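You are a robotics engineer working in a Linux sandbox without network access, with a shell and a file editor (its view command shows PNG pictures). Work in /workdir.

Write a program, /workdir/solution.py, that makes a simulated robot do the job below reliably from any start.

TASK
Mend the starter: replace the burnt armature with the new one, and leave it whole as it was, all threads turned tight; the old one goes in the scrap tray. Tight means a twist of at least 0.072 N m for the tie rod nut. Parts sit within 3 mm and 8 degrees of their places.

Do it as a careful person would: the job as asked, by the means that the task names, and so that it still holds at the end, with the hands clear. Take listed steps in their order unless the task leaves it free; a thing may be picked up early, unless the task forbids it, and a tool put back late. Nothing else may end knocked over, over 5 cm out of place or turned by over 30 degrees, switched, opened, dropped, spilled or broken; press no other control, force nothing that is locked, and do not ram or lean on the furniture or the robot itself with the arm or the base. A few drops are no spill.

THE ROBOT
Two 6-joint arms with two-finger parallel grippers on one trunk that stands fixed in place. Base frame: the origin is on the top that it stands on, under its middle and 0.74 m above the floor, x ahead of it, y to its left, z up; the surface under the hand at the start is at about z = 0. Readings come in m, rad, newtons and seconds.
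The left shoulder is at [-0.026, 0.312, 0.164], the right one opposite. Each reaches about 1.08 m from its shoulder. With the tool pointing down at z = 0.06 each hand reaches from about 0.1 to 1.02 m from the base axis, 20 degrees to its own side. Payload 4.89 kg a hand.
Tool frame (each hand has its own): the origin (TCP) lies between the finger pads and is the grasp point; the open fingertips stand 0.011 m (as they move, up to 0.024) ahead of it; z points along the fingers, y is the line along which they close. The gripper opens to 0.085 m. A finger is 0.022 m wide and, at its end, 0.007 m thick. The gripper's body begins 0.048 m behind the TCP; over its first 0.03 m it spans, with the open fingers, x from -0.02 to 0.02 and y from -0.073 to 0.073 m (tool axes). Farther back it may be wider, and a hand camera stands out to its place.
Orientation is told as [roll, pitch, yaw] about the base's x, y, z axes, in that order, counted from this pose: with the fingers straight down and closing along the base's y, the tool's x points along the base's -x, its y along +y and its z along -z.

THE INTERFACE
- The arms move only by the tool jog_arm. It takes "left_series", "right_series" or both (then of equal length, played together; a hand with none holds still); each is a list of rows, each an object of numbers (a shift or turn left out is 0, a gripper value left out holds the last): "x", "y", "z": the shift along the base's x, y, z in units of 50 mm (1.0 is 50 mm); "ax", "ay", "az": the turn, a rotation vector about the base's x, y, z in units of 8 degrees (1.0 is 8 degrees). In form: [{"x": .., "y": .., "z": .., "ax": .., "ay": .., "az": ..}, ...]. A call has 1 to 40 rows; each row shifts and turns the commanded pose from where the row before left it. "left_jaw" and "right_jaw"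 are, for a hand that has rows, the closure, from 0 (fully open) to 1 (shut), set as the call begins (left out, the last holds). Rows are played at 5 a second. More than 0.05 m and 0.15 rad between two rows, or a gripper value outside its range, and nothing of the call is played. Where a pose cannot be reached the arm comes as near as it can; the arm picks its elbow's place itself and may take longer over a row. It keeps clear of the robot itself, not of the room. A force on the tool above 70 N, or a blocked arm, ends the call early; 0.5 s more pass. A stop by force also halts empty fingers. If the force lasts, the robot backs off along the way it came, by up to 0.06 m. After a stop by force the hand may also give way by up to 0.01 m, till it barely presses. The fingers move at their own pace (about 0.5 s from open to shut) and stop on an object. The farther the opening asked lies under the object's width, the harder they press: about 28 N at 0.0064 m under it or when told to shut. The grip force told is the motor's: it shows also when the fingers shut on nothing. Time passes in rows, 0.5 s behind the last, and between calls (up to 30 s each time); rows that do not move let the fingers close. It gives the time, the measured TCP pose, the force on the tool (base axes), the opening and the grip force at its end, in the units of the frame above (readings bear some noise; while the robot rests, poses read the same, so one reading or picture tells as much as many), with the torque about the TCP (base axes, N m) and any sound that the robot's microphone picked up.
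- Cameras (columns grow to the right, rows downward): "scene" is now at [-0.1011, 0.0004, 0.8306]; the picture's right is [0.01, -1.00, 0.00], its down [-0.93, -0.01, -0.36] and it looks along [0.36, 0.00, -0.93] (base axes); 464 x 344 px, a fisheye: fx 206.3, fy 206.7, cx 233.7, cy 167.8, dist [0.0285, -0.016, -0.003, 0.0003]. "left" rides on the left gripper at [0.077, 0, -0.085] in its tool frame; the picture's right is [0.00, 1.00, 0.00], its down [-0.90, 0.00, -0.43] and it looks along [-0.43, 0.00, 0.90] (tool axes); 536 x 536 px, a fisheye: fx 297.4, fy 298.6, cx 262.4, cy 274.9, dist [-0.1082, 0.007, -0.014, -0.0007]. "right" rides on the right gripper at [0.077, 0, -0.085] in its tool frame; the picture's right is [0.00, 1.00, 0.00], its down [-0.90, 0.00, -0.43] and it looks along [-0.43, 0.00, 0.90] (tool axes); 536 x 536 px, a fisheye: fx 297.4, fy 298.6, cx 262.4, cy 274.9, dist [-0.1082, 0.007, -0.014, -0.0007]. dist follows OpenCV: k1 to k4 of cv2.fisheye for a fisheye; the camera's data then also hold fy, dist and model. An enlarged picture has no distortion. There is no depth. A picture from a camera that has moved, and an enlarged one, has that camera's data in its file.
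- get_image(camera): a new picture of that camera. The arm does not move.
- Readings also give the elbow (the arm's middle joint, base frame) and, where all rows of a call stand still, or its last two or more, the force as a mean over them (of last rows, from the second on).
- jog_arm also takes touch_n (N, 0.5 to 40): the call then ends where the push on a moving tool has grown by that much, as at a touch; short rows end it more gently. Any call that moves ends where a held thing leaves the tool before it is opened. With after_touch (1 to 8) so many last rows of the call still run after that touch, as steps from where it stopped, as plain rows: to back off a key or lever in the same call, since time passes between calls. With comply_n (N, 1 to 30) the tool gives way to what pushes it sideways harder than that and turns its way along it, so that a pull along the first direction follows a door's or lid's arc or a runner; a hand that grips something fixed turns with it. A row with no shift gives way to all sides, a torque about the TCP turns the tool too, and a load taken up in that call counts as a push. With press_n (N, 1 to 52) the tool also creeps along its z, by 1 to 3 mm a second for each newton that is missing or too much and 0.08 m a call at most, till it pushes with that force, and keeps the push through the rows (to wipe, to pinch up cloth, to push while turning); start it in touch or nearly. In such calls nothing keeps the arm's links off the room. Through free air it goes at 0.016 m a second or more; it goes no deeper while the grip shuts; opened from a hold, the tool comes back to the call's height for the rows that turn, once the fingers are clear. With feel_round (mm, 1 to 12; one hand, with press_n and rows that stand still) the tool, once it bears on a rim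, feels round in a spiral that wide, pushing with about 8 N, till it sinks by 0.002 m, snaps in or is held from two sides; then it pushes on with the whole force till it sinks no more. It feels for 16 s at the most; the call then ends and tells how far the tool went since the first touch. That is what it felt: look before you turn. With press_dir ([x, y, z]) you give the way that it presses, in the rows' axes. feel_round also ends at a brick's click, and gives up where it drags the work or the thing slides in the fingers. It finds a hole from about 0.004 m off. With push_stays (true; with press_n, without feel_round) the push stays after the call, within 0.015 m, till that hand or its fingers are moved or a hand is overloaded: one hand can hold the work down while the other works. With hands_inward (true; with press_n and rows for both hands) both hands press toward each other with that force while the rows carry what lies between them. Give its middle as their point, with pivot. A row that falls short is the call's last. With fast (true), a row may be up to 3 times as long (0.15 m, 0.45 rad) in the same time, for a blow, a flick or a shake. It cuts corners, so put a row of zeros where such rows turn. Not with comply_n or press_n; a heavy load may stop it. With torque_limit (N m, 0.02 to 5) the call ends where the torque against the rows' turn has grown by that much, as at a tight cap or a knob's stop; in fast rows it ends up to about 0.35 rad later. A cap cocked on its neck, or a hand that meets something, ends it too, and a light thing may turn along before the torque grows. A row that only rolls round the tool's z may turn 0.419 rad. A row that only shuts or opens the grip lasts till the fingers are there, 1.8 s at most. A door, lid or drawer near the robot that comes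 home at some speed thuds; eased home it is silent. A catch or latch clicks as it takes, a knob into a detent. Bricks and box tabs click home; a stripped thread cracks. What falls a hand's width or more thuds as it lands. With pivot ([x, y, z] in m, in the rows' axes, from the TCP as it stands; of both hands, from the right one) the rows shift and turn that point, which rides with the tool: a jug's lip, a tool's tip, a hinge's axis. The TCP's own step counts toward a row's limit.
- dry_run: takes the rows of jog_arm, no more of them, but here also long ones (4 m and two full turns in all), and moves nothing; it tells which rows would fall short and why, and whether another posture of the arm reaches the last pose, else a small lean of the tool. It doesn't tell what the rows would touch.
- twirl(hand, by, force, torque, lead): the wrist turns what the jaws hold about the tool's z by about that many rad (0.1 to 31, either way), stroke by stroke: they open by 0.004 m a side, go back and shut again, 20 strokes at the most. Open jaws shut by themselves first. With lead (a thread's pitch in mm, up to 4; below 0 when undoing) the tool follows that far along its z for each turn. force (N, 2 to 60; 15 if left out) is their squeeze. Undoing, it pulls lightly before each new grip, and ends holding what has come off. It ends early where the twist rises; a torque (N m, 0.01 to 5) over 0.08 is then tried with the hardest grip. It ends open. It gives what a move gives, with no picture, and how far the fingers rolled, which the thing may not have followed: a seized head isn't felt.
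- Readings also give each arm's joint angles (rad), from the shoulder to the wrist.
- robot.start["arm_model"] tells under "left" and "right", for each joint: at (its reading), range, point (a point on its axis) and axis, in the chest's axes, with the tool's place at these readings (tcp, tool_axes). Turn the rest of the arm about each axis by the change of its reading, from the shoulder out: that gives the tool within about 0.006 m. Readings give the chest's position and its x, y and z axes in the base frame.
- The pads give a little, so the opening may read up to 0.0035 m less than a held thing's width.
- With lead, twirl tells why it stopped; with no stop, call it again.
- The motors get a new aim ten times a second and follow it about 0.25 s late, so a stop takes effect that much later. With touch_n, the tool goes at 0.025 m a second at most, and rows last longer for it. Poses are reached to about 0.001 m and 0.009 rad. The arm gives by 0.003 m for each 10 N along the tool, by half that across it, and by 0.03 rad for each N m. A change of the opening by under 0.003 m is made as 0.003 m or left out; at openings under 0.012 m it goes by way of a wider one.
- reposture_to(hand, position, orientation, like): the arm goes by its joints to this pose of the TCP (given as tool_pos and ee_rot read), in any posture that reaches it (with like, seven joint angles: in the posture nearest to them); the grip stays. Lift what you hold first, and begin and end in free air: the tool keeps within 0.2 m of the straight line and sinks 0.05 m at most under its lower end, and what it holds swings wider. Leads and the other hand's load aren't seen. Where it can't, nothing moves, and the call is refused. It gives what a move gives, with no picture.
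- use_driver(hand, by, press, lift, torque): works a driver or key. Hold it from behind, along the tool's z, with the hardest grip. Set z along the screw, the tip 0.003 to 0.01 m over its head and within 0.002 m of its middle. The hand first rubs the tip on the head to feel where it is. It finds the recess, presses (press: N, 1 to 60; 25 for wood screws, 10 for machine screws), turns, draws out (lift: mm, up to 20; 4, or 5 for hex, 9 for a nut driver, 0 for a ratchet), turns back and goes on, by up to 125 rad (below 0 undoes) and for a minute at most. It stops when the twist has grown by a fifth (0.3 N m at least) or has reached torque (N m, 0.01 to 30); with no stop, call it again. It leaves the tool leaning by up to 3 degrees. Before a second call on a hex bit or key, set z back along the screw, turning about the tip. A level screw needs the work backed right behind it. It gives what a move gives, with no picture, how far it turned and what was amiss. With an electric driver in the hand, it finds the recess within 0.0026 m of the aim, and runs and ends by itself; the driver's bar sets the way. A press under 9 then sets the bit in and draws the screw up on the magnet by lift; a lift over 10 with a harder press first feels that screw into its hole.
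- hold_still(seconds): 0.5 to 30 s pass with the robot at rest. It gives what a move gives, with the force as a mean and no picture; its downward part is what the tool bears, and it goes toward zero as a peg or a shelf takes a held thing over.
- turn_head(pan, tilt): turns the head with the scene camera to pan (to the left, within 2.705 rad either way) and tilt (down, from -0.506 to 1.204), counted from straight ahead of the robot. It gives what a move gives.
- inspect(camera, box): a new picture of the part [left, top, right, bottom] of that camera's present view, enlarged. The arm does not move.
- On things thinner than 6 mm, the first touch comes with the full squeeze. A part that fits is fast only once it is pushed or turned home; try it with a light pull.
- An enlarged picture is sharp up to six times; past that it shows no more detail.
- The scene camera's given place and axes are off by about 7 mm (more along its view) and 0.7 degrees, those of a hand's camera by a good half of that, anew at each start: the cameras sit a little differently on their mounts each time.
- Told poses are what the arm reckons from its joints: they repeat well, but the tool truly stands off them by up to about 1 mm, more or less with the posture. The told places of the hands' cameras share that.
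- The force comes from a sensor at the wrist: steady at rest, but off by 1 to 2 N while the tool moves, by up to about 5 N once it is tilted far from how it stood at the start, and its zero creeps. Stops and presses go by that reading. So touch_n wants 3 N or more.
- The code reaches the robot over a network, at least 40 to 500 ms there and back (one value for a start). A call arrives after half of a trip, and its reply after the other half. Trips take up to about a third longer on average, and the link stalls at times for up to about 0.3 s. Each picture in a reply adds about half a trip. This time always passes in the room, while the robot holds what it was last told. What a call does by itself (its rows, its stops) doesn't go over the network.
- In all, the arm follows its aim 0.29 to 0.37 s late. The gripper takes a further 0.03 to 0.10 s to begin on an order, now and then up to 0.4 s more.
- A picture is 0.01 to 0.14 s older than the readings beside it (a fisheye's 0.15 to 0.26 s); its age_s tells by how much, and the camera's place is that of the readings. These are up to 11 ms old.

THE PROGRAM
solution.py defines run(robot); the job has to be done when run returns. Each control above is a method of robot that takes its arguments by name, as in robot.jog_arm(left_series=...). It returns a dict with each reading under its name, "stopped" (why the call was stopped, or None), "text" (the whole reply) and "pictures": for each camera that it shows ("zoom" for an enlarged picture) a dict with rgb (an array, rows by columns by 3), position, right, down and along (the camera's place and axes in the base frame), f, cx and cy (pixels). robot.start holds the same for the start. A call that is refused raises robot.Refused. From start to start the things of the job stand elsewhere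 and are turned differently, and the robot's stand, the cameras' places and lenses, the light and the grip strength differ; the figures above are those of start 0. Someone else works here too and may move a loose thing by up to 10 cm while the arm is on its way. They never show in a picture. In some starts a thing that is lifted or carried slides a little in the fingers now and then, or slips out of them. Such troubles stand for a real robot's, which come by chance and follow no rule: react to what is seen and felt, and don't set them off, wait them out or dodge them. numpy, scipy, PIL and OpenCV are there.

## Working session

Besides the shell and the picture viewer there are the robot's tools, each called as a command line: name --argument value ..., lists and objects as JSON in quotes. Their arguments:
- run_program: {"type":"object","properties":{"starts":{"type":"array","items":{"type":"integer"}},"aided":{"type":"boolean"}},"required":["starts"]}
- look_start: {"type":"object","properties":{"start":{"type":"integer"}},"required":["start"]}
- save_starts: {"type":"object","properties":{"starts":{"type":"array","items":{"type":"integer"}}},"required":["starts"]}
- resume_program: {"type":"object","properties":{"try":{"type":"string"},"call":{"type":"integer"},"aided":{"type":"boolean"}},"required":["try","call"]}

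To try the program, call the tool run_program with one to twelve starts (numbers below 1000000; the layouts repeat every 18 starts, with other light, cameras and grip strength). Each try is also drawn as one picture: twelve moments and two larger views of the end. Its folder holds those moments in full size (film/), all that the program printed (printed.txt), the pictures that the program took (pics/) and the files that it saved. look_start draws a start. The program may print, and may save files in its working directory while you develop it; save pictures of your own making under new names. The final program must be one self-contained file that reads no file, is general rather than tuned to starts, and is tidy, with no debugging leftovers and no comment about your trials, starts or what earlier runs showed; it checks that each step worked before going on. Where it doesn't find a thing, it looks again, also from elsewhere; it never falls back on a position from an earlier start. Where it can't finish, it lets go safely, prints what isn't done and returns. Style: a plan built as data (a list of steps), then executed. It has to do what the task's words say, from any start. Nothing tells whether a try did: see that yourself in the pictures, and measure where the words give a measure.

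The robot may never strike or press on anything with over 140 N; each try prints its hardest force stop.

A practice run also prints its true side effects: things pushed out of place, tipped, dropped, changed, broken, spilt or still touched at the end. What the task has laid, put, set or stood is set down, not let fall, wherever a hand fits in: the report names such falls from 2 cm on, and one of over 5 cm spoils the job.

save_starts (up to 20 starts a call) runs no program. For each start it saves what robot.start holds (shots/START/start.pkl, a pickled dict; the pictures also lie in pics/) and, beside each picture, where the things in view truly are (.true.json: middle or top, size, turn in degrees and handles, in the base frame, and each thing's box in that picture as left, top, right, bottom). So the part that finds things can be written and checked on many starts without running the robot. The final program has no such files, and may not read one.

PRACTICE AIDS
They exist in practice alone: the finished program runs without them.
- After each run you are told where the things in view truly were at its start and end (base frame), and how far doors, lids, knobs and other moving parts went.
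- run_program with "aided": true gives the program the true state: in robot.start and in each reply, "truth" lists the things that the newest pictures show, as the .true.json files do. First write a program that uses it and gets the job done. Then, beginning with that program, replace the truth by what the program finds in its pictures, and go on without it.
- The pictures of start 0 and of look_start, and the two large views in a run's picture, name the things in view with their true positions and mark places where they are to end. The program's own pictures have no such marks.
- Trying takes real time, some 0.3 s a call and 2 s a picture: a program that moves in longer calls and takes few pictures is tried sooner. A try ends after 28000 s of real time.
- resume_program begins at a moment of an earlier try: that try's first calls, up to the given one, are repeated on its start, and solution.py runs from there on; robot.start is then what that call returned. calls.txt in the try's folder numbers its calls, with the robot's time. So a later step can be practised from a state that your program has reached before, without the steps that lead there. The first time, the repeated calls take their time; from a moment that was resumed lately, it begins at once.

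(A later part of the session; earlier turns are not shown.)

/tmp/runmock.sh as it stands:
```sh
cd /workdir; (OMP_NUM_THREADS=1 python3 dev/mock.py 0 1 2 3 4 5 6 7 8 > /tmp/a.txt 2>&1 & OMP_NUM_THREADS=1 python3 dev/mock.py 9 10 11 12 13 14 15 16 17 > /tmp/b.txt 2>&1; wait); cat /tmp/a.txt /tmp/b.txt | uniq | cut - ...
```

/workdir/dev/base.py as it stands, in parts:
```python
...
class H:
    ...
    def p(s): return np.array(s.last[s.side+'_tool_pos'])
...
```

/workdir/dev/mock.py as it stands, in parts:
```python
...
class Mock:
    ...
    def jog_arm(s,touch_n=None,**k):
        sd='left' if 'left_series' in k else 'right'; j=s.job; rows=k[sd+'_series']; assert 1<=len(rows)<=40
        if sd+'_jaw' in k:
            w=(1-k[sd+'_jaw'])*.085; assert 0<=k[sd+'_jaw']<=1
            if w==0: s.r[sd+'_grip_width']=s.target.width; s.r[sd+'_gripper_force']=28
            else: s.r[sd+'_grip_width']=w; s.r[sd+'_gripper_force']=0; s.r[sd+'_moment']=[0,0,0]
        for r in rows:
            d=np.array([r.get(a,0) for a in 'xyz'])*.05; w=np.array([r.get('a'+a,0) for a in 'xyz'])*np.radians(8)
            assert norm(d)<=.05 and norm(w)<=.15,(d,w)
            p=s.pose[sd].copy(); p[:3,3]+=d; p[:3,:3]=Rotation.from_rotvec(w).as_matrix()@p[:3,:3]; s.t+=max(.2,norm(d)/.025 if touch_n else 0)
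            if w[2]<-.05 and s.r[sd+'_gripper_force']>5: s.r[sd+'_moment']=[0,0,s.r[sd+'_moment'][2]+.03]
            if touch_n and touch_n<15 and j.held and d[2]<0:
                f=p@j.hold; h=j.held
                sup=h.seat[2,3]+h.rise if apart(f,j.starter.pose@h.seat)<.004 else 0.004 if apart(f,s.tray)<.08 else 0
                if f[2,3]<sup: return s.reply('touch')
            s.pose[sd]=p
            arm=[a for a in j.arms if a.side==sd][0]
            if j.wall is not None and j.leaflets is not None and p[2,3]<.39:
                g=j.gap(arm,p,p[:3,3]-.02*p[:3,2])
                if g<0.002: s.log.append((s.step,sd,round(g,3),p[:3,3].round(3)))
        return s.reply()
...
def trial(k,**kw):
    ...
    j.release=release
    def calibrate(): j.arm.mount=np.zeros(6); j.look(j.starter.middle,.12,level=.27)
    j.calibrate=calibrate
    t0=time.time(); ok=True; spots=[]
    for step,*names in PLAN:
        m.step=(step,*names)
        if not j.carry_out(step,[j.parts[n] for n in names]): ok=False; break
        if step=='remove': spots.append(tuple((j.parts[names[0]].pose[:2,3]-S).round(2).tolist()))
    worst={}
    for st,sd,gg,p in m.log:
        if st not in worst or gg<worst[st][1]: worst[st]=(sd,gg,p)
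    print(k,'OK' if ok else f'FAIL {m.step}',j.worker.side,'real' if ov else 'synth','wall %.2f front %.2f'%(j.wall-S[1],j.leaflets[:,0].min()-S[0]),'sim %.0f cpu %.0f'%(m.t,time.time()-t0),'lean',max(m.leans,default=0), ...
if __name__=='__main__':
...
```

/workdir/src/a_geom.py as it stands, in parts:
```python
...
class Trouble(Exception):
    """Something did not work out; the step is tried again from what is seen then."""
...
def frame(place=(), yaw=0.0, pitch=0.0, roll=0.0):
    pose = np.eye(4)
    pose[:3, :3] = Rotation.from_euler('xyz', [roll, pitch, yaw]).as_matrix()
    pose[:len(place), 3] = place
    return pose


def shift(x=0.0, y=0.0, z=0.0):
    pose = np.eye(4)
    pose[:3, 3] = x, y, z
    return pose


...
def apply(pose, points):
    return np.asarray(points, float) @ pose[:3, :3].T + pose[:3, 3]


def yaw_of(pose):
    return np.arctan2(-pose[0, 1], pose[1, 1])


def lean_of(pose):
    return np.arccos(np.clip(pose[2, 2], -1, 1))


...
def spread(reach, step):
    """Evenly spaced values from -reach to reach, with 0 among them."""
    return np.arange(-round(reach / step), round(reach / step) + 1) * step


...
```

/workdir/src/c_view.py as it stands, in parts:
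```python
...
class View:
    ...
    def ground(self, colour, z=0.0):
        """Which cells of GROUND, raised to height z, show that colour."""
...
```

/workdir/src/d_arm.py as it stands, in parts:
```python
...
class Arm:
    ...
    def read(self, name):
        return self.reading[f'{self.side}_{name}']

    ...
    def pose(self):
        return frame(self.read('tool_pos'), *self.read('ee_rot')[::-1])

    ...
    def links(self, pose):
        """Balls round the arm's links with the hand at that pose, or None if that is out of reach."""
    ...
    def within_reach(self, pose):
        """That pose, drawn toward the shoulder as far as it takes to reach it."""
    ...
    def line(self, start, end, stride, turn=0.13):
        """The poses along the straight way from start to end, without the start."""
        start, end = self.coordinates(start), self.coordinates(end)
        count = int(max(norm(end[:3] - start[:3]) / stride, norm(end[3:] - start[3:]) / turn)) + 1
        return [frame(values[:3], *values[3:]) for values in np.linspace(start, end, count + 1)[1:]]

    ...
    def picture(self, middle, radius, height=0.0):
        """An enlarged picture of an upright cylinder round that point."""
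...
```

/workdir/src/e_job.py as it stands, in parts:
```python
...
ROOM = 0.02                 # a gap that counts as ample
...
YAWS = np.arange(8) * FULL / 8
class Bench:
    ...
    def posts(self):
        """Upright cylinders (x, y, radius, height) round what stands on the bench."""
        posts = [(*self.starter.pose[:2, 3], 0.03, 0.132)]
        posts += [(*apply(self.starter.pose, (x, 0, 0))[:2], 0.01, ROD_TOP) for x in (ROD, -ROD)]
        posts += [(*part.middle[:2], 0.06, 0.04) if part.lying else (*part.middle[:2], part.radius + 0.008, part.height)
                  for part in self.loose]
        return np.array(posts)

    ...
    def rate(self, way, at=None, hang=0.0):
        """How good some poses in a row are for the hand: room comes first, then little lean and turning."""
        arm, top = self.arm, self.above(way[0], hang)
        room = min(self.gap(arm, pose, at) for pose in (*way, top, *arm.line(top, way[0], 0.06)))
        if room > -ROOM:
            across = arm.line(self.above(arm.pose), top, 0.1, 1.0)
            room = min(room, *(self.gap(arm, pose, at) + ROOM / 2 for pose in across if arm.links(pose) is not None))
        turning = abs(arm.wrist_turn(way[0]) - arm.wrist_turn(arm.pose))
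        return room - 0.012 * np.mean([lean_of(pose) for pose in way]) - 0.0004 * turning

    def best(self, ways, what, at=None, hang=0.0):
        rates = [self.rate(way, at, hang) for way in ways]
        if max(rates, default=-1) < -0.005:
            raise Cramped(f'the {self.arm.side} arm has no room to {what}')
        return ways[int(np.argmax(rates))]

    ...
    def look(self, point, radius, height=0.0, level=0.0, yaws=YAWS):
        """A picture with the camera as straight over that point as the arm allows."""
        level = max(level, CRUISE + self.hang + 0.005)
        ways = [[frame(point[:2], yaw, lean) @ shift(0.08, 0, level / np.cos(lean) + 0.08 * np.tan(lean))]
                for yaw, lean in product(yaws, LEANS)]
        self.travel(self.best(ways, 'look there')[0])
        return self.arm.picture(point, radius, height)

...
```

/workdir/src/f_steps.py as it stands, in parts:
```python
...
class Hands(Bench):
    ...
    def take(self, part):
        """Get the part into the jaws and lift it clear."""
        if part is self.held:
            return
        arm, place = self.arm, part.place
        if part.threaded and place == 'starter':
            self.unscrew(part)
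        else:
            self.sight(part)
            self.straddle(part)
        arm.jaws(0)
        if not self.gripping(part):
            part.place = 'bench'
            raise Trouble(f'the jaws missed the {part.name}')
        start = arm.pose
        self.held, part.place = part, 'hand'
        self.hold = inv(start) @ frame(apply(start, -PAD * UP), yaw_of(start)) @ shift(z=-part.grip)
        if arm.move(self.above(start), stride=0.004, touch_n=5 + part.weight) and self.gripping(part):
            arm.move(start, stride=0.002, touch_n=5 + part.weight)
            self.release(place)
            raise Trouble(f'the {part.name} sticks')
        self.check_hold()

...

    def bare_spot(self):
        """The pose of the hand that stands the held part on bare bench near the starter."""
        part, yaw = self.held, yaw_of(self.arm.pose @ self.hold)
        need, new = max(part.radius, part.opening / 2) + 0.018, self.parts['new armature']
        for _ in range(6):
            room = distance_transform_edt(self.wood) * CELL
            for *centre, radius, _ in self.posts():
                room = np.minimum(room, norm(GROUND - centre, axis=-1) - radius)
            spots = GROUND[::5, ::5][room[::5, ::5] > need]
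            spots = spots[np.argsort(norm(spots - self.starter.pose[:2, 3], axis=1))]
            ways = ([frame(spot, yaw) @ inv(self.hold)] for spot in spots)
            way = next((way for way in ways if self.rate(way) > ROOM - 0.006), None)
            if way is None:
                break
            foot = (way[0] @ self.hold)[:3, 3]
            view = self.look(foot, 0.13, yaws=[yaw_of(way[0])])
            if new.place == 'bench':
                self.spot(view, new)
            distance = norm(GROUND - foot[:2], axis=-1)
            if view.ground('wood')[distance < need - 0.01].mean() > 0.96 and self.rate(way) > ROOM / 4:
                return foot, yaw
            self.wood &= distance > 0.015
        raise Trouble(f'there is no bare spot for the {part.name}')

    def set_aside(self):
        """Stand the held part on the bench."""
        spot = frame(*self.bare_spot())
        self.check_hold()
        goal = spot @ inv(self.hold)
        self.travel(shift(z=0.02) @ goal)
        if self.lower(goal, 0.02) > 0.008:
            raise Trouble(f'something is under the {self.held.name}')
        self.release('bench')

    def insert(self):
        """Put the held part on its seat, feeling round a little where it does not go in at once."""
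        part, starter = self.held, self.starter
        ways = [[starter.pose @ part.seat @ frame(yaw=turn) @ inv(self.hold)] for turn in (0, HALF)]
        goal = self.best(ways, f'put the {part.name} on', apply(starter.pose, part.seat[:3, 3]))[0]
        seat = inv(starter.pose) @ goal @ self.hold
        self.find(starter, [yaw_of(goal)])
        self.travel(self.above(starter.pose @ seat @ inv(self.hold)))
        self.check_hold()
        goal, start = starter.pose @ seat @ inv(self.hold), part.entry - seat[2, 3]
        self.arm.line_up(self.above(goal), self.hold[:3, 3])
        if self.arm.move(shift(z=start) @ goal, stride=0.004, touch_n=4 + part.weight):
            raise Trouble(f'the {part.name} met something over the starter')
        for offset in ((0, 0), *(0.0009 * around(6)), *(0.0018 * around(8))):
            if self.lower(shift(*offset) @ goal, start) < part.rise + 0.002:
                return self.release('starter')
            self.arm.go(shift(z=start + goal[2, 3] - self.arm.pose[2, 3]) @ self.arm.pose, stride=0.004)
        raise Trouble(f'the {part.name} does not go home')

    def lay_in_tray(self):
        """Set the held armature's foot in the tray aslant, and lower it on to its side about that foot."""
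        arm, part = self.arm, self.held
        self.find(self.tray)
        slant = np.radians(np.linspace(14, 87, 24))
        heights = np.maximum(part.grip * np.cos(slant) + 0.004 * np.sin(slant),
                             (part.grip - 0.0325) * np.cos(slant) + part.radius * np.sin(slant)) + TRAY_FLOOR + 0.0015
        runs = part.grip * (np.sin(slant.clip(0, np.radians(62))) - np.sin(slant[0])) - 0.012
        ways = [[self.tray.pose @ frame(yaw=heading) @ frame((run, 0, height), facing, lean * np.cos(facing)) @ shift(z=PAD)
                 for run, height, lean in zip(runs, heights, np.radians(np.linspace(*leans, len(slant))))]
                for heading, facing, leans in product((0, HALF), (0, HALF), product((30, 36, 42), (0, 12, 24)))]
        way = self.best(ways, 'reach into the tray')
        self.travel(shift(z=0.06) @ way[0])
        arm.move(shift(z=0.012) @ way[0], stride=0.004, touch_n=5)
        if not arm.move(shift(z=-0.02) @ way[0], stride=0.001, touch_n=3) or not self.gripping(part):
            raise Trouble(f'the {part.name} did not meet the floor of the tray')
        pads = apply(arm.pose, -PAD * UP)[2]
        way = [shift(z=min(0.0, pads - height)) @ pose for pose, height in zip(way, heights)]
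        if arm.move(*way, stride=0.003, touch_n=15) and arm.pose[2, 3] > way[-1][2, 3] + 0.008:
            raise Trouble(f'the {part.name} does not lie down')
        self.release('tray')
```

```bash
cd /workdir && python3 - <<'EOF'
def sub(f,a,b):
    s=open(f).read(); assert s.count(a)==1,(f,a,s.count(a)); open(f,'w').write(s.replace(a,b))
s=open('src/f_steps.py').read()
a=s.index('    def bare_spot'); b=s.index('    def set_aside')
s=s[:a]+'''    def bare_spot(self):
        """Where the held part can stand: on bare bench near the starter, leaving the wide places free."""
        part, yaw = self.held, yaw_of(self.arm.pose @ self.hold)
        need, new = max(part.radius, part.opening / 2) + 0.015, self.parts['new armature']
        for _ in range(6):
            room = distance_transform_edt(self.wood) * CELL
            for *centre, radius, _ in self.posts():
                room = np.minimum(room, norm(GROUND - centre, axis=-1) - radius)
            spots, room = (table[::3, ::3][room[::3, ::3] > need] for table in (GROUND, room))
            order = np.argsort(norm(spots - self.starter.pose[:2, 3], axis=1) + 3 * room)
            ways = [[frame(spot, yaw) @ inv(self.hold)] for spot in spots[order]]
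            way = next((way for way in ways if self.rate(way) > 0.7 * ROOM), None)
            way = way or self.best(ways, f'put the {part.name} down')
            spot = way[0] @ self.hold
            view = self.look(spot[:3, 3], 0.13, yaws=[yaw_of(way[0])])
            if new.place == 'bench':
                self.spot(view, new)
            distance = norm(GROUND - spot[:2, 3], axis=-1)
            if view.ground('wood')[distance < need - 0.008].mean() > 0.96 and self.rate(way) > 0:
                return spot
            self.wood &= distance > 0.01
        raise Trouble(f'there is no bare spot for the {part.name}')

'''+s[b:]
open('src/f_steps.py','w').write(s)
sub('src/f_steps.py','spot = frame(*self.bare_spot())','spot = self.bare_spot()')
sub('src/d_arm.py','''        return [frame(values[:3], *values[3:]) for values in np.linspace(start, end, count + 1)[1:]]''',
'''        return [self.within_reach(frame(values[:3], *values[3:])) for values in np.linspace(start, end, count + 1)[1:]]''')
sub('src/e_job.py',"for pose in across if arm.links(pose) is not None))","for pose in across))")
EOF
bash /tmp/runmock.sh
```

```text
0 OK left synth wall -0.33 front 0.18 sim 1293 cpu 8 lean 0 [(0.04, 0.09), (-0.04, 0.09), (0.12, 0.07), (-0.12, 0.03)]  
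1 OK left real wall -0.30 front 0.18 sim 1306 cpu 8 lean 0 [(0.07, 0.08), (-0.06, 0.08), (-0.11, -0.07), (0.01, 0.12)]  
2 OK left real wall -0.29 front 0.19 sim 1284 cpu 8 lean 0 [(-0.04, 0.09), (0.06, 0.11), (-0.1, -0.06), (-0.1, 0.06)]  
3 OK left real wall -0.30 front 0.18 sim 1303 cpu 9 lean 0 [(0.04, 0.11), (0.12, 0.02), (-0.11, -0.03), (-0.04, -0.15)]  
remove: the left arm has no room to look there
4 FAIL ('remove', 'second nut') left real wall -0.31 front 0.16 sim 474 cpu 3 lean 0 [(0.02, 0.11)]  
5 OK right real wall -0.31 front 0.17 sim 1293 cpu 8 lean 0 [(-0.05, 0.09), (0.03, 0.14), (-0.04, 0.17), (-0.13, -0.22)] ['starter motor leaflet'] 
6 OK left real wall -0.31 front 0.21 sim 1286 cpu 8 lean 0 [(0.09, 0.08), (0.12, 0.03), (-0.1, -0.05), (-0.16, 0.05)]  
7 OK left real wall -0.31 front 0.19 sim 1289 cpu 8 lean 0 [(-0.04, 0.09), (0.04, 0.09), (-0.12, 0.09), (0.12, 0.07)]  
scrap: the left arm has no room to reach into the tray
8 OK left real wall -0.31 front 0.19 sim 1356 cpu 11 lean 20 [(0.08, 0.08), (0.12, 0.02), (-0.12, 0.02), (-0.09, -0.1)]  
9 OK left real wall -0.29 front 0.17 sim 1294 cpu 8 lean 0 [(0.04, 0.1), (-0.09, 0.07), (-0.05, 0.14), (-0.12, 0.01)] ['scrap tray'] 
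10 OK left real wall -0.30 front 0.20 sim 1307 cpu 9 lean 0 [(0.12, -0.02), (0.14, 0.03), (-0.1, 0.1), (-0.08, 0.21)]  
scrap: the left arm has no room to reach into the tray
scrap: the right arm has no room to reach into the tray
scrap: the left arm has no room to reach into the tray
scrap: the right arm has no room to reach into the tray
scrap: the left arm has no room to reach into the tray
scrap: the right arm has no room to reach into the tray
11 FAIL ('scrap', 'burnt armature') left synth wall -0.33 front 0.18 sim 862 cpu 14 lean 10 [(0.12, -0.02), (0.02, 0.12), (-0.08, 0.12), (0.1, 0.06)]  
12 OK left real wall -0.31 front 0.21 sim 1295 cpu 8 lean 0 [(0.07, 0.08), (0.12, 0.02), (-0.1, -0.07), (0.01, 0.12)]  
13 OK left synth wall -0.33 front 0.17 sim 1289 cpu 8 lean 0 [(0.1, 0.05), (-0.08, -0.09), (-0.12, 0.07), (-0.14, -0.04)]  
14 OK left synth wall -0.33 front 0.16 sim 1291 cpu 8 lean 0 [(0.04, 0.09), (-0.04, 0.09), (-0.1, -0.13), (-0.01, 0.15)]  
15 OK left synth wall -0.33 front 0.19 sim 1306 cpu 8 lean 10 [(0.02, 0.12), (0.12, 0.1), (-0.08, 0.12), (-0.0, 0.21)]  
16 OK right real wall -0.31 front 0.19 sim 1302 cpu 9 lean 0 [(0.1, 0.04), (0.13, -0.02), (-0.04, 0.21), (-0.16, 0.27)] ['starter motor leaflet'] 
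17 OK left synth wall -0.33 front 0.20 sim 1286 cpu 8 lean 0 [(0.07, 0.08), (-0.04, 0.09), (-0.12, -0.0), (-0.0, 0.15)]  
```

```bash
cd /workdir && python3 - <<'EOF'
def sub(f,a,b):
    s=open(f).read(); assert s.count(a)==1,(f,a,s.count(a)); open(f,'w').write(s.replace(a,b))
sub('src/f_steps.py',"0.13, yaws=[yaw_of(way[0])])","0.13, yaws=yaw + YAWS)")
sub('src/f_steps.py',"norm(spots - self.starter.pose[:2, 3], axis=1) + 3 * room","norm(spots - middle, axis=1) + 3 * room")
sub('src/f_steps.py',"        for _ in range(6):\n            room =","        middle = self.starter.pose[:2, 3] * (0.9, 0.6)\n        for _ in range(6):\n            room =")
sub('src/f_steps.py',"on bare bench near the starter, leaving the wide places free.","on bare bench between the arms, leaving the wide places free.")
sub('src/f_steps.py',"""                for heading, facing, leans in product((0, HALF), (0, HALF), product((30, 36, 42), (0, 12, 24)))]""",
"""                for heading in np.add.outer((0, HALF), spread(0.5, 0.25)).ravel()
                for facing, *leans in product((0, HALF), (30, 42), (0, 12, 24, 36))]""")
sub('dev/mock.py',"    def calibrate():","""    bst=j.best
    def best(ways,what,*a):
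        w=bst(ways,what,*a)
        if 'tray' in what: m.trayinfo='tray rate %.1f lean %.0f-%.0f hd %.0f'%(1e3*j.rate(w),np.degrees(lean_of(w[0])),np.degrees(lean_of(w[-1])),np.degrees(np.arctan2(*(w[-1]-w[0])[1::-1,3])))
        return w
    j.best=best; m.trayinfo=''
    def calibrate():""")
sub('dev/mock.py',"spots,m.miss","m.trayinfo,spots,m.miss")
sub('dev/mock.py',"'wall %.2f front %.2f'%(j.wall-S[1],j.leaflets[:,0].min()-S[0]),","")
EOF
bash /tmp/runmock.sh
```

```text
0 OK left synth sim 1288 cpu 12 lean 0 tray rate 16.2 lean 30-0 hd 60 [(-0.04, 0.09), (-0.04, 0.14), (-0.13, 0.09), (-0.01, 0.2)]  
1 OK left real sim 1302 cpu 12 lean 0 tray rate 16.1 lean 30-0 hd 68 [(-0.04, 0.1), (-0.04, 0.14), (-0.11, 0.18), (-0.14, 0.07)]  
2 OK left real sim 1286 cpu 11 lean 0 tray rate 16.8 lean 30-0 hd 96 [(-0.04, 0.09), (-0.04, 0.14), (-0.12, 0.06), (-0.1, 0.18)]  
3 OK left real sim 1288 cpu 12 lean 0 tray rate 16.2 lean 30-0 hd 52 [(0.04, 0.11), (0.03, 0.21), (-0.11, 0.03), (0.12, 0.07)]  
scrap: the burnt armature did not meet the floor of the tray
4 FAIL ('scrap', 'burnt armature') left real sim 813 cpu 21 lean 0 tray rate 10.1 lean 42-24 hd 72 [(0.02, 0.11), (-0.04, 0.14), (-0.08, 0.21), (-0.1, 0.1)]  
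5 OK right real sim 1293 cpu 10 lean 0 tray rate 16.7 lean 30-0 hd 58 [(0.03, 0.16), (-0.05, 0.09), (-0.05, 0.17), (-0.13, 0.26)] ['starter motor leaflet'] 
6 OK left real sim 1289 cpu 10 lean 0 tray rate 16.8 lean 30-0 hd 86 [(0.05, 0.13), (0.05, 0.18), (-0.03, 0.2), (-0.15, 0.06)]  
7 OK left real sim 1292 cpu 11 lean 0 tray rate 15.0 lean 30-0 hd 89 [(-0.04, 0.09), (-0.04, 0.14), (-0.12, 0.09), (-0.0, 0.2)]  
fit: the left arm has no room to take the new armature
fit: the right arm has no room to take the new armature
fit: the left arm has no room to take the new armature
fit: the right arm has no room to take the new armature
fit: the left arm has no room to take the new armature
fit: the right arm has no room to take the new armature
8 FAIL ('fit', 'new armature') left real sim 699 cpu 10 lean 0 tray rate 15.7 lean 30-0 hd 119 [(0.08, 0.08), (-0.09, 0.07), (-0.09, 0.2), (-0.15, 0.11)]  
9 OK left real sim 1288 cpu 12 lean 0 tray rate 16.2 lean 30-0 hd 61 [(-0.03, 0.11), (-0.03, 0.16), (-0.11, 0.11), (-0.06, 0.22)] ['scrap tray'] 
scrap: the burnt armature did not meet the floor of the tray
10 FAIL ('scrap', 'burnt armature') left real sim 790 cpu 22 lean 0 tray rate 13.0 lean 42-24 hd 65 [(0.03, 0.22), (-0.03, 0.23), (-0.09, 0.17), (-0.16, 0.26)]  
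remove: the left arm has no room to put the end cover down
11 FAIL ('remove', 'end cover') left synth sim 507 cpu 20 lean 0  [(0.02, 0.16), (-0.08, 0.1)]  
12 OK left real sim 1286 cpu 11 lean 0 tray rate 15.4 lean 30-0 hd 63 [(-0.03, 0.11), (-0.03, 0.15), (-0.06, 0.23), (-0.17, 0.14)]  
13 OK left synth sim 1287 cpu 10 lean 0 tray rate 16.8 lean 30-0 hd 83 [(-0.09, 0.07), (0.03, 0.21), (-0.13, 0.14), (-0.13, 0.01)]  
14 OK left synth sim 1291 cpu 10 lean 0 tray rate 16.8 lean 30-0 hd 86 [(-0.04, 0.09), (-0.04, 0.14), (-0.13, 0.12), (-0.01, 0.2)]  
15 OK left synth sim 1305 cpu 11 lean 10 tray rate 15.5 lean 30-12 hd 82 [(0.02, 0.16), (-0.03, 0.15), (-0.06, 0.22), (0.18, 0.26)]  
16 OK right real sim 1326 cpu 11 lean 0 tray rate 16.8 lean 30-0 hd 68 [(-0.03, 0.2), (-0.03, 0.25), (-0.11, 0.23), (-0.18, 0.32)] ['starter motor leaflet'] 
17 OK left synth sim 1286 cpu 10 lean 0 tray rate 16.7 lean 30-0 hd 63 [(-0.04, 0.09), (-0.04, 0.14), (-0.12, 0.09), (-0.0, 0.2)]  
```

```bash
cd /workdir && python3 - <<'EOF'
def sub(f,a,b):
    s=open(f).read(); assert s.count(a)==1,(f,a,s.count(a)); open(f,'w').write(s.replace(a,b))
sub('src/e_job.py','''    def best(self, ways, what, at=None, hang=0.0):
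        rates = [self.rate(way, at, hang) for way in ways]
''','''    def best(self, ways, what, at=None, hang=0.0, enough=np.inf):
        """The first of the ways that rates well enough, or else the best one."""
        rates = []
        for way in ways:
            rates.append(self.rate(way, at, hang))
            if rates[-1] > enough:
                break
''')
sub('src/e_job.py',"""        posts += [(*part.middle[:2], 0.06, 0.04) if part.lying else (*part.middle[:2], part.radius + 0.008, part.height)
                  for part in self.loose]
""","""        posts += [(*part.middle[:2], part.height / 2, 2 * part.radius) if part.lying else
                  (*part.middle[:2], part.radius + 0.1 * part.height, part.height) for part in self.loose]
""")
s=open('src/f_steps.py').read()
a=s.index('    def bare_spot'); b=s.index('    def set_aside')
s=s[:a]+'''    def bare_spot(self):
        """Where the held part can stand: on bare bench between the arms, leaving the wide places free."""
        part, yaw = self.held, yaw_of(self.arm.pose @ self.hold)
        need, middle = max(part.radius, part.opening / 2) + 0.015, self.starter.pose[:2, 3] * (0.9, 0.6)
        for _ in range(6):
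            room = distance_transform_edt(self.wood) * CELL
            for other in self.starter, *self.loose:
                room = np.minimum(room, norm(GROUND - other.middle[:2], axis=-1) - max(other.radius, other.height / 2))
            spots, room = (table[::3, ::3][room[::3, ::3] > need] for table in (GROUND, room))
            order = np.argsort(norm(spots - middle, axis=1) + 3 * room)[:300]
            ways = [[frame(spot, yaw + turn) @ inv(self.hold)] for turn in (0, QUARTER, -QUARTER) for spot in spots[order]]
            way = self.best(ways, f'put the {part.name} down', enough=0.7 * ROOM)
            spot = way[0] @ self.hold
            view = self.look(spot[:3, 3], 0.13, yaws=yaw_of(way[0]) + YAWS)
            for other in self.loose:
                if other.colour:
                    self.spot(view, other)
            distance = norm(GROUND - spot[:2, 3], axis=-1)
            if view.ground('wood')[distance < need - 0.008].mean() > 0.96 and self.rate(way) > -0.005:
                return spot
            self.wood &= distance > 0.01
        raise Trouble(f'there is no bare spot for the {part.name}')

'''+s[b:]
open('src/f_steps.py','w').write(s)
sub('src/f_steps.py','''        self.hold = inv(start) @ frame(apply(start, -PAD * UP), yaw_of(start)) @ shift(z=-part.grip)
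''','''        yaw = yaw_of(part.pose if part.period >= QUARTER else start)
        self.hold = inv(start) @ frame(apply(start, -PAD * UP), yaw) @ shift(z=-part.grip)
''')
sub('src/f_steps.py',"""        goal = self.best(ways, f'put the {part.name} on', apply(starter.pose, part.seat[:3, 3]))[0]
""","""        goal = self.best(ways, f'put the {part.name} on', apply(starter.pose, part.seat[:3, 3]),
                         enough=ROOM / 2 if part.period >= QUARTER else np.inf)[0]
""")
sub('src/f_steps.py',"shift(z=-0.02) @ way[0]","shift(z=-0.03) @ way[0]")
sub('dev/mock.py',"                f=p@j.hold; h=j.held\n","                f=p@j.hold; h=j.held\n                if lean_of(f)>.4: f=p@shift(z=-PAD); f=frame(f[:3,3]-(0,0,.086))\n")
EOF
bash /tmp/runmock.sh
```

```text
Traceback (most recent call last):
  File "/workdir/dev/mock.py", line 105, in <module>
    for k in (map(int,sys.argv[1:]) if sys.argv[1:] else range(18)): trial(k)
                                                                     ~~~~~^^^
  File "/workdir/dev/mock.py", line 98, in trial
    if not j.carry_out(step,[j.parts[n] for n in names]): ok=False; break
           ~~~~~~~~~~~^^^^^^^^^^^^^^^^^^^^^^^^^^^^^^^^^^
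  File "sol", line 1077, in carry_out
  File "sol", line 996, in remove
  File "sol", line 908, in set_aside
  File "sol", line 894, in bare_spot
TypeError: trial.<locals>.best() got an unexpected keyword argument 'enough'
Traceback (most recent call last):
  File "/workdir/dev/mock.py", line 105, in <module>
    for k in (map(int,sys.argv[1:]) if sys.argv[1:] else range(18)): trial(k)
                                                                     ~~~~~^^^
  File "/workdir/dev/mock.py", line 98, in trial
    if not j.carry_out(step,[j.parts[n] for n in names]): ok=False; break
           ~~~~~~~~~~~^^^^^^^^^^^^^^^^^^^^^^^^^^^^^^^^^^
  File "sol", line 1077, in carry_out
  File "sol", line 996, in remove
  File "sol", line 908, in set_aside
  File "sol", line 894, in bare_spot
TypeError: trial.<locals>.best() got an unexpected keyword argument 'enough'
```

```bash
cd /workdir && sed -i 's/def best(ways,what,\*a):/def best(ways,what,*a,**k):/; s/w=bst(ways,what,\*a)/w=bst(ways,what,*a,**k)/' dev/mock.py && cat > src/z_debug.py <<'EOF'


# ================================================================ DEV ONLY
import pickle as _pk, sys as _sys, time as _time, traceback as _tb
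_LOG = open('log.txt', 'w'); _FITS = []; _J = []
def _log(*a): _LOG.write(' '.join(map(str, a)) + '\n'); _LOG.flush()
def _p(p): return '[%.1f %.1f %.1f y%.1f l%.1f]' % (*(1e3 * p[:3, 3]), np.degrees(yaw_of(p)), np.degrees(lean_of(p)))
def _name(o):
    j = _J[0]
    return next((t.name for t in (j.starter, j.tray, *j.parts.values()) if t.outline is o), '?')
_WATCH = ('starter case', 'scrap tray', 'tie rod nut', 'end cover', 'brush plate', 'new armature', 'burnt armature')
class _Proxy:
    def __init__(s, r): s._r = r; s.start = r.start; s.Refused = r.Refused; s.n = 0; s.seen = {}
    def __getattr__(s, name):
        def call(**k):
            s.n += 1; o = getattr(s._r, name)(**k); fr = _sys._getframe(1); chain = []
            while fr and len(chain) < 4:
                if fr.f_code.co_name not in ('do', 'move', 'go', 'carry_out', 'run', '_run'): chain.append(fr.f_code.co_name)
                if fr.f_code.co_name == 'carry_out': break
                fr = fr.f_back
            sd = 'right' if 'right_series' in k or k.get('hand') == 'right' or k.get('camera') == 'right' else 'left'
            if name == 'hold_still' and _J[0].arm: sd = _J[0].arm.side
            for p in o.get('pictures', {}).values(): p['n'] = s.n
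            ks = {a: (len(b) if a.endswith('series') else round(b, 3) if isinstance(b, float) else b) for a, b in k.items()}
            line = '#%d t%.0f %s %s %s' % (s.n, o.get('time', 0), '<'.join(chain), name, ','.join(f'{a[-6:]}={b}' for a, b in ks.items()))
            if sd + '_tool_pos' in o and name != 'inspect':
                line += ' %s F%s Mz%s w%s g%s' % (_p(frame(o[sd + '_tool_pos'], *o[sd + '_ee_rot'][::-1])), o[sd + '_force'], o[sd + '_moment'][2], o[sd + '_grip_width'], o[sd + '_gripper_force'])
            if o.get('stopped'): line += ' STOP ' + str(o['stopped'])[:160]
            ex = [l for l in o['text'].split('\n') if not l.startswith(('time', 'left_', 'right_', 'chest', 'head pan', 'stopped')) and l.strip()]
            if ex and name not in ('inspect', 'get_image'): line += ' TEXT ' + ' | '.join(ex)[:220]
            _log(line)
            tr = o.get('truth')
            if tr:
                tr = tr if isinstance(tr, list) else tr['things']
                new = []
                for t in tr:
                    if t['name'] in _WATCH:
                        txt = '%s %s y%s l%s z%s' % (t['name'], t['centre'][:2], t['yaw'], t['tilt'], t['foot_top_z'][0])
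                        if txt not in s.seen: s.seen[txt] = 1; new.append(txt)
                if new: _log('   TRUE', '; '.join(new))
            return o
        return call
_search, _refine = search, refine
def search(view, outline, poses, radius, step, allowed=None):
    t = _time.process_time(); pose, score = _search(view, outline, poses, radius, step, allowed)
    _log('   search', _name(outline), 'r%.0f' % (radius * 1e3), _p(pose), 'score %.2f' % score, 'cpu %.1f' % (_time.process_time() - t))
    _FITS.append(dict(kind='search', n=[view.picture.get('n')], name=_name(outline), outline=outline, pose=pose, mount=view.mount, score=score, by=_sys._getframe(1).f_code.co_name))
    return pose, score
def refine(views, outline, pose, *a, **k):
    new = _refine(views, outline, pose, *a, **k); by = _sys._getframe(1).f_code.co_name
    _log('   refine', _name(outline), _p(new), ('hold ' + _p(inv(_J[0].arm.pose) @ new)) if by == 'check_hold' else '', np.round(views[0].mount * 1e3, 1) if len(views) > 2 else '')
    _FITS.append(dict(kind='refine', n=[v.picture.get('n') for v in views], name=_name(outline), outline=outline, pose=new, mount=views[0].mount, by=by, hand=_J[0].arm.pose))
    return new
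_carry, _init, _run, _print = Job.carry_out, Job.__init__, run, print
def _carry_out(self, step, parts):
    _log('=== STEP', step, [p.name for p in parts]); ok = _carry(self, step, parts)
    _pk.dump([{**f, 'outline': f['outline'].astype(np.float32) if f['kind'] == 'refine' or f['score'] < .35 else None} for f in _FITS], open('fits.pkl', 'wb'))
    return ok
def _new_init(self, robot): _J[:] = [self]; _init(self, robot)
Job.carry_out, Job.__init__ = _carry_out, _new_init
def print(*a): _log('!!!', *a); _print(*a)
def run(robot):
    try: _run(_Proxy(robot))
    except Exception: _log(_tb.format_exc()); raise
EOF
cat > build.sh <<'EOF'
cd /workdir; if [ "$1" = final ]; then cat src/[a-y]_*.py > solution.py; else cat src/*.py > solution.py; fi; python3 -m py_compile solution.py && wc -l solution.py; rm -rf __pycache__
EOF
bash build.sh; bash /tmp/runmock.sh
```

```text
1181 solution.py
0 OK left synth sim 1285 cpu 10 lean 0 tray rate 16.2 lean 30-0 hd 60 [(-0.04, 0.09), (-0.04, 0.13), (-0.12, 0.11), (-0.03, 0.19)]  
1 OK left real sim 1298 cpu 11 lean 0 tray rate 16.1 lean 30-0 hd 68 [(-0.04, 0.1), (-0.04, 0.13), (-0.11, 0.12), (-0.03, 0.19)]  
2 OK left real sim 1283 cpu 10 lean 0 tray rate 16.8 lean 30-0 hd 96 [(-0.04, 0.09), (-0.04, 0.13), (-0.12, 0.11), (-0.03, 0.19)]  
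3 OK left real sim 1287 cpu 11 lean 0 tray rate 16.2 lean 30-0 hd 52 [(0.04, 0.11), (-0.02, 0.23), (-0.14, 0.06), (0.12, 0.07)]  
4 OK left real sim 1303 cpu 11 lean 0 tray rate 10.6 lean 42-24 hd 72 [(-0.02, 0.16), (-0.05, 0.15), (-0.06, 0.22), (-0.11, 0.12)]  
5 OK right real sim 1291 cpu 10 lean 0 tray rate 16.7 lean 30-0 hd 58 [(0.03, 0.16), (-0.05, 0.09), (-0.05, 0.16), (-0.02, 0.26)] ['starter motor leaflet'] 
6 OK left real sim 1286 cpu 10 lean 0 tray rate 16.8 lean 30-0 hd 86 [(0.04, 0.09), (0.04, 0.13), (-0.02, 0.23), (-0.18, 0.07)]  
7 OK left real sim 1288 cpu 11 lean 0 tray rate 15.0 lean 30-0 hd 89 [(-0.04, 0.09), (-0.04, 0.13), (-0.11, 0.12), (-0.03, 0.19)]  
8 OK left real sim 1302 cpu 11 lean 10 tray rate 15.7 lean 30-0 hd 119 [(-0.05, 0.22), (0.02, 0.22), (-0.13, 0.08), (-0.12, 0.19)]  
9 OK left real sim 1286 cpu 10 lean 0 tray rate 16.2 lean 30-0 hd 61 [(-0.03, 0.11), (-0.03, 0.14), (-0.1, 0.12), (-0.04, 0.2)] ['scrap tray'] 
10 OK left real sim 1298 cpu 11 lean 0 tray rate 12.9 lean 42-24 hd 65 [(-0.06, 0.14), (-0.1, 0.12), (-0.06, 0.21), (0.13, 0.05)]  
remove: the left arm has no room to put the end cover down
11 FAIL ('remove', 'end cover') left synth sim 508 cpu 29 lean 0  [(0.02, 0.16), (-0.02, 0.14)]  
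12 OK left real sim 1282 cpu 11 lean 0 tray rate 15.4 lean 30-0 hd 63 [(-0.02, 0.11), (-0.02, 0.14), (-0.09, 0.18), (0.13, 0.05)]  
13 OK left synth sim 1286 cpu 10 lean 0 tray rate 16.8 lean 30-0 hd 83 [(-0.09, 0.07), (-0.05, 0.2), (-0.13, 0.14), (-0.13, 0.01)]  
14 OK left synth sim 1288 cpu 10 lean 0 tray rate 16.8 lean 30-0 hd 86 [(-0.04, 0.09), (-0.04, 0.13), (-0.12, 0.14), (-0.01, 0.19)]  
15 OK left synth sim 1301 cpu 11 lean 10 tray rate 15.5 lean 30-12 hd 82 [(0.02, 0.16), (-0.02, 0.15), (-0.09, 0.16), (-0.03, 0.24)]  
16 OK right real sim 1319 cpu 12 lean 0 tray rate 16.8 lean 30-0 hd 96 [(-0.04, 0.2), (-0.04, 0.23), (-0.14, 0.25), (-0.2, 0.33)] ['starter motor leaflet'] 
17 OK left synth sim 1282 cpu 11 lean 0 tray rate 16.7 lean 30-0 hd 63 [(-0.04, 0.09), (-0.04, 0.13), (-0.11, 0.11), (-0.03, 0.19)]  
```

run_program --starts '[0,8,11,16]' --aided true

```text
start 0: the program ran to its end; ended at 1217 s after 527 calls; force stops 0; side effects: none; picture: runs/012_start0/film.png
truly, at the start (base frame, m): new armature middle [0.255, -0.289, 0.054], turned 7.0 degrees; brush plate middle [0.355, -0.235, 0.099], turned -90.0 degrees; end cover middle [0.355, -0.235, 0.118], turned -90.0 degrees; tie rod nut middle [0.355, -0.196, 0.134], turned -90.0 degrees; tie rod nut middle [0.355, -0.274, 0.134], turned -90.0 degrees; scrap top [0.384, -0.428, 0.004], turned -91.0 degrees; scrap tray middle [0.384, -0.428, 0.02], turned -91.0 degrees; starter case middle [0.355, -0.235, 0.071], turned -90.0 degrees; armature stand middle [0.44, -0.04, 0.015], turned -90.0 degrees; thrust collar middle [0.46, 0.115, 0.022], turned -90.0 degrees; black gear middle [0.377, 0.135, 0.019], turned -90.0 degrees; shaft nut middle [0.28, 0.145, 0.018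], turned -90.0 degrees; thrust collar middle [0.46, 0.177, 0.022], turned -90.0 degrees; small splined gear middle [0.37, 0.23, 0.019], turned -90.0 degrees; starter motor leaflet middle [0.646, -0.264, 0.133], turned -94.0 degrees; bronze bush middle [0.455, 0.238, 0.02], turned -90.0 degrees
truly, at the end (base frame, m): new armature middle [0.355, -0.235, 0.067], turned 99.0 degrees; brush plate middle [0.355, -0.235, 0.099], turned -90.0 degrees; end cover middle [0.355, -0.235, 0.119], turned -90.0 degrees; tie rod nut middle [0.407, -0.117, 0.006], turned -77.0 degrees; tie rod nut middle [0.36, -0.061, 0.006], turned -82.0 degrees; burnt armature middle [0.385, -0.413, 0.024], turned -1.0 degrees; scrap top [0.384, -0.429, 0.004], turned -91.0 degrees; black gear middle [0.377, 0.135, 0.019], turned -90.0 degrees; shaft nut middle [0.28, 0.145, 0.018], turned -90.0 degrees; small splined gear middle [0.37, 0.23, 0.019], turned -90.0 degrees; thrust collar middle [0.46, 0.177, 0.022], turned -90.0 degrees; thrust collar middle [0.46, 0.115, 0.022], turned -90.0 degrees; seal sleeve middle [0.28, 0.225, 0.017], turned -90.0 degrees; bronze bush middle [0.455, 0.238, 0.02], turned -90.0 degrees; gearbox mainshaft middle [0.365, 0.35, 0.104], turned -90.0 degrees; armature stand middle [0.44, -0.04, 0.015], turned -90.0 degrees
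fit: the brush plate has left the jaws
run_down: the fingers met something on their way to the first nut
run_down: the fingers met something on their way to the first nut
run_down: the fingers met something on their way to the first nut
run_down: the fingers met something on their way to the first nut
run_down: the fingers met something on their way to the first nut
run_down: the fingers met something on their way to the first nut
Not done: run_down first nut; run_down second nut; tighten first nut; tighten second nut; withdraw

start 8: the program ran to its end; ended at 2341 s after 1010 calls; force stops 0; side effects: none; picture: runs/012_start8/film.png
truly, at the start (base frame, m): new armature middle [0.335, -0.145, 0.02], turned 87.0 degrees; brush plate middle [0.355, -0.285, 0.099], turned -90.0 degrees; end cover middle [0.355, -0.285, 0.118], turned -90.0 degrees; tie rod nut middle [0.355, -0.246, 0.134], turned -90.0 degrees; tie rod nut middle [0.355, -0.324, 0.134], turned -90.0 degrees; scrap top [0.373, -0.483, 0.004], turned -90.0 degrees; starter motor leaflet middle [0.629, -0.219, 0.133], turned -90.0 degrees; scrap tray middle [0.373, -0.483, 0.02], turned -90.0 degrees; starter case middle [0.355, -0.285, 0.071], turned -90.0 degrees; armature stand middle [0.432, -0.07, 0.015], turned -83.0 degrees; thrust collar middle [0.46, 0.065, 0.022], turned -90.0 degrees; thrust collar middle [0.46, 0.127, 0.022], turned -90.0 degrees; black gear middle [0.377, 0.085, 0.019], turned -90.0 degrees; bronze bush middle [0.455, 0.188, 0.02], turned -90.0 degrees; small splined gear middle [0.37, 0.18, 0.019], turned -90.0 degrees; shaft nut middle [0.28, 0.095, 0.018], turned -90.0 degrees
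truly, at the end (base frame, m): new armature middle [0.353, -0.286, 0.067], turned 8.0 degrees; brush plate middle [0.353, -0.287, 0.099], turned -93.0 degrees; end cover middle [0.353, -0.286, 0.118], turned -93.0 degrees; tie rod nut middle [0.354, -0.247, 0.134], turned 65.0 degrees; tie rod nut middle [0.351, -0.325, 0.134], turned 66.0 degrees; burnt armature middle [0.37, -0.471, 0.023], turned -144.0 degrees; scrap top [0.373, -0.483, 0.004], turned -90.0 degrees; small splined gear middle [0.37, 0.18, 0.019], turned -90.0 degrees; black gear middle [0.377, 0.085, 0.019], turned -90.0 degrees; seal sleeve middle [0.28, 0.175, 0.017], turned -90.0 degrees; shaft nut middle [0.28, 0.095, 0.018], turned -90.0 degrees; gearbox mainshaft middle [0.365, 0.3, 0.104], turned -90.0 degrees; thrust collar middle [0.46, 0.127, 0.022], turned -90.0 degrees; bronze bush middle [0.455, 0.188, 0.02], turned -90.0 degrees; thrust collar middle [0.46, 0.065, 0.022], turned -90.0 degrees
fit: the new armature met something over the starter
fit: the new armature does not go home
fit: something is under the new armature
fit: the new armature does not go home
The starter is mended and the burnt armature is in the scrap tray.

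start 11: the program ran to its end; ended at 1025 s after 359 calls; force stops 0; side effects: none; picture: runs/012_start11/film.png
truly, at the start (base frame, m): new armature middle [0.173, -0.151, 0.054], turned -172.0 degrees; brush plate middle [0.255, -0.385, 0.099], turned -90.0 degrees; end cover middle [0.255, -0.385, 0.118], turned -90.0 degrees; tie rod nut middle [0.255, -0.346, 0.134], turned -90.0 degrees; tie rod nut middle [0.255, -0.424, 0.134], turned -90.0 degrees; scrap top [0.294, -0.564, 0.004], turned -75.0 degrees; scrap tray middle [0.294, -0.564, 0.02], turned -75.0 degrees; starter case middle [0.255, -0.385, 0.071], turned -90.0 degrees; thrust collar middle [0.36, -0.035, 0.022], turned -90.0 degrees; starter motor leaflet middle [0.544, -0.383, 0.133], turned -86.0 degrees; thrust collar middle [0.36, 0.027, 0.022], turned -90.0 degrees; black gear middle [0.277, -0.015, 0.019], turned -90.0 degrees; bronze bush middle [0.355, 0.088, 0.02], turned -90.0 degrees; small splined gear middle [0.27, 0.08, 0.019], turned -90.0 degrees; armature stand middle [0.34, -0.19, 0.015], turned -90.0 degrees; mainshaft leaflet middle [0.559, 0.2, 0.133], turned -90.0 degrees
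truly, at the end (base frame, m): new armature middle [0.254, -0.385, 0.067], turned 143.0 degrees; brush plate middle [0.258, -0.424, 0.079], turned -70.0 degrees; end cover middle [0.144, -0.286, 0.014], turned -89.0 degrees; tie rod nut middle [0.205, -0.239, 0.006], turned 82.0 degrees; tie rod nut middle [0.288, -0.193, 0.006], turned 80.0 degrees; burnt armature middle [0.297, -0.553, 0.024], turned -12.0 degrees; scrap top [0.293, -0.564, 0.004], turned -75.0 degrees; gearbox mainshaft middle [0.265, 0.2, 0.104], turned -90.0 degrees; mainshaft leaflet middle [0.559, 0.2, 0.133], turned -90.0 degrees; bronze bush middle [0.355, 0.088, 0.02], turned -90.0 degrees; small splined gear middle [0.27, 0.08, 0.019], turned -90.0 degrees; thrust collar middle [0.36, 0.027, 0.022], turned -90.0 degrees; double sliding gear middle [0.27, 0.32, 0.029], turned -90.0 degrees; thrust collar middle [0.36, -0.035, 0.022], turned -90.0 degrees; black gear middle [0.277, -0.015, 0.019], turned -90.0 degrees; seal sleeve middle [0.18, 0.075, 0.017], turned -90.0 degrees
remove: something is under the end cover
fit: the left arm did not get through: stopped in row 6 (left hand): the held thing left the tool; the commanded pose is now the measured one
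fit: the left arm did not get through: out of reach
fit: the left arm did not get through: out of reach
fit: the left arm did not get through: out of reach
fit: the left arm did not get through: out of reach
fit: the left arm did not get through: out of reach
Not done: fit brush plate; fit end cover; run_down first nut; run_down second nut; tighten first nut; tighten second nut; withdraw

start 16: the program ran to its end; ended at 681 s after 233 calls; force stops 0; side effects: sm brushes is still touched; picture: runs/012_start16/film.png
truly, at the start (base frame, m): new armature middle [0.307, -0.309, 0.054], turned -8.0 degrees; brush plate middle [0.305, -0.435, 0.099], turned -90.0 degrees; end cover middle [0.305, -0.435, 0.118], turned -90.0 degrees; tie rod nut middle [0.305, -0.396, 0.134], turned -90.0 degrees; scrap top [0.318, -0.61, 0.004], turned -98.0 degrees; thrust collar middle [0.41, -0.023, 0.022], turned -90.0 degrees; bronze bush middle [0.405, 0.038, 0.02], turned -90.0 degrees; thrust collar middle [0.41, -0.085, 0.022], turned -90.0 degrees; mainshaft leaflet middle [0.609, 0.15, 0.133], turned -90.0 degrees; black gear middle [0.327, -0.065, 0.019], turned -90.0 degrees; small splined gear middle [0.32, 0.03, 0.019], turned -90.0 degrees; gearbox mainshaft middle [0.315, 0.15, 0.104], turned -90.0 degrees; scrap tray middle [0.318, -0.61, 0.02], turned -98.0 degrees; seal sleeve middle [0.23, 0.025, 0.017], turned -90.0 degrees; shaft nut middle [0.23, -0.055, 0.018], turned -90.0 degrees; armature stand middle [0.39, -0.24, 0.015], turned -90.0 degrees
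truly, at the end (base frame, m): new armature middle [0.307, -0.309, 0.054], turned -8.0 degrees; brush plate middle [0.13, -0.12, 0.67], turned -128.0 degrees; end cover middle [0.239, -0.227, 0.014], turned -89.0 degrees; tie rod nut middle [0.313, -0.193, 0.006], turned -1.0 degrees; burnt armature middle [0.304, -0.434, 0.067], turned -90.0 degrees; scrap top [0.318, -0.61, 0.004], turned -98.0 degrees; gearbox mainshaft middle [0.315, 0.15, 0.104], turned -90.0 degrees; double sliding gear middle [0.32, 0.27, 0.029], turned -90.0 degrees; bronze bush middle [0.405, 0.038, 0.02], turned -90.0 degrees; small splined gear middle [0.32, 0.03, 0.019], turned -90.0 degrees; mainshaft leaflet middle [0.609, 0.15, 0.133], turned -90.0 degrees; thrust collar middle [0.41, -0.023, 0.022], turned -90.0 degrees; seal sleeve middle [0.23, 0.025, 0.017], turned -90.0 degrees; black gear middle [0.327, -0.065, 0.019], turned -90.0 degrees; large golden gear middle [0.327, 0.365, 0.019], turned -90.0 degrees; thrust collar middle [0.41, -0.085, 0.022], turned -90.0 degrees
remove: the right arm did not get through: out of reach
remove: the right arm did not get through: out of reach
remove: the right arm did not get through: out of reach
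remove: the right arm did not get through: out of reach
remove: the right arm did not get through: out of reach
remove: the right arm did not get through: out of reach
Not done: remove brush plate; scrap burnt armature; fit new armature; fit brush plate; fit end cover; run_down first nut; run_down second nut; tighten first nut; tighten second nut; withdraw
```

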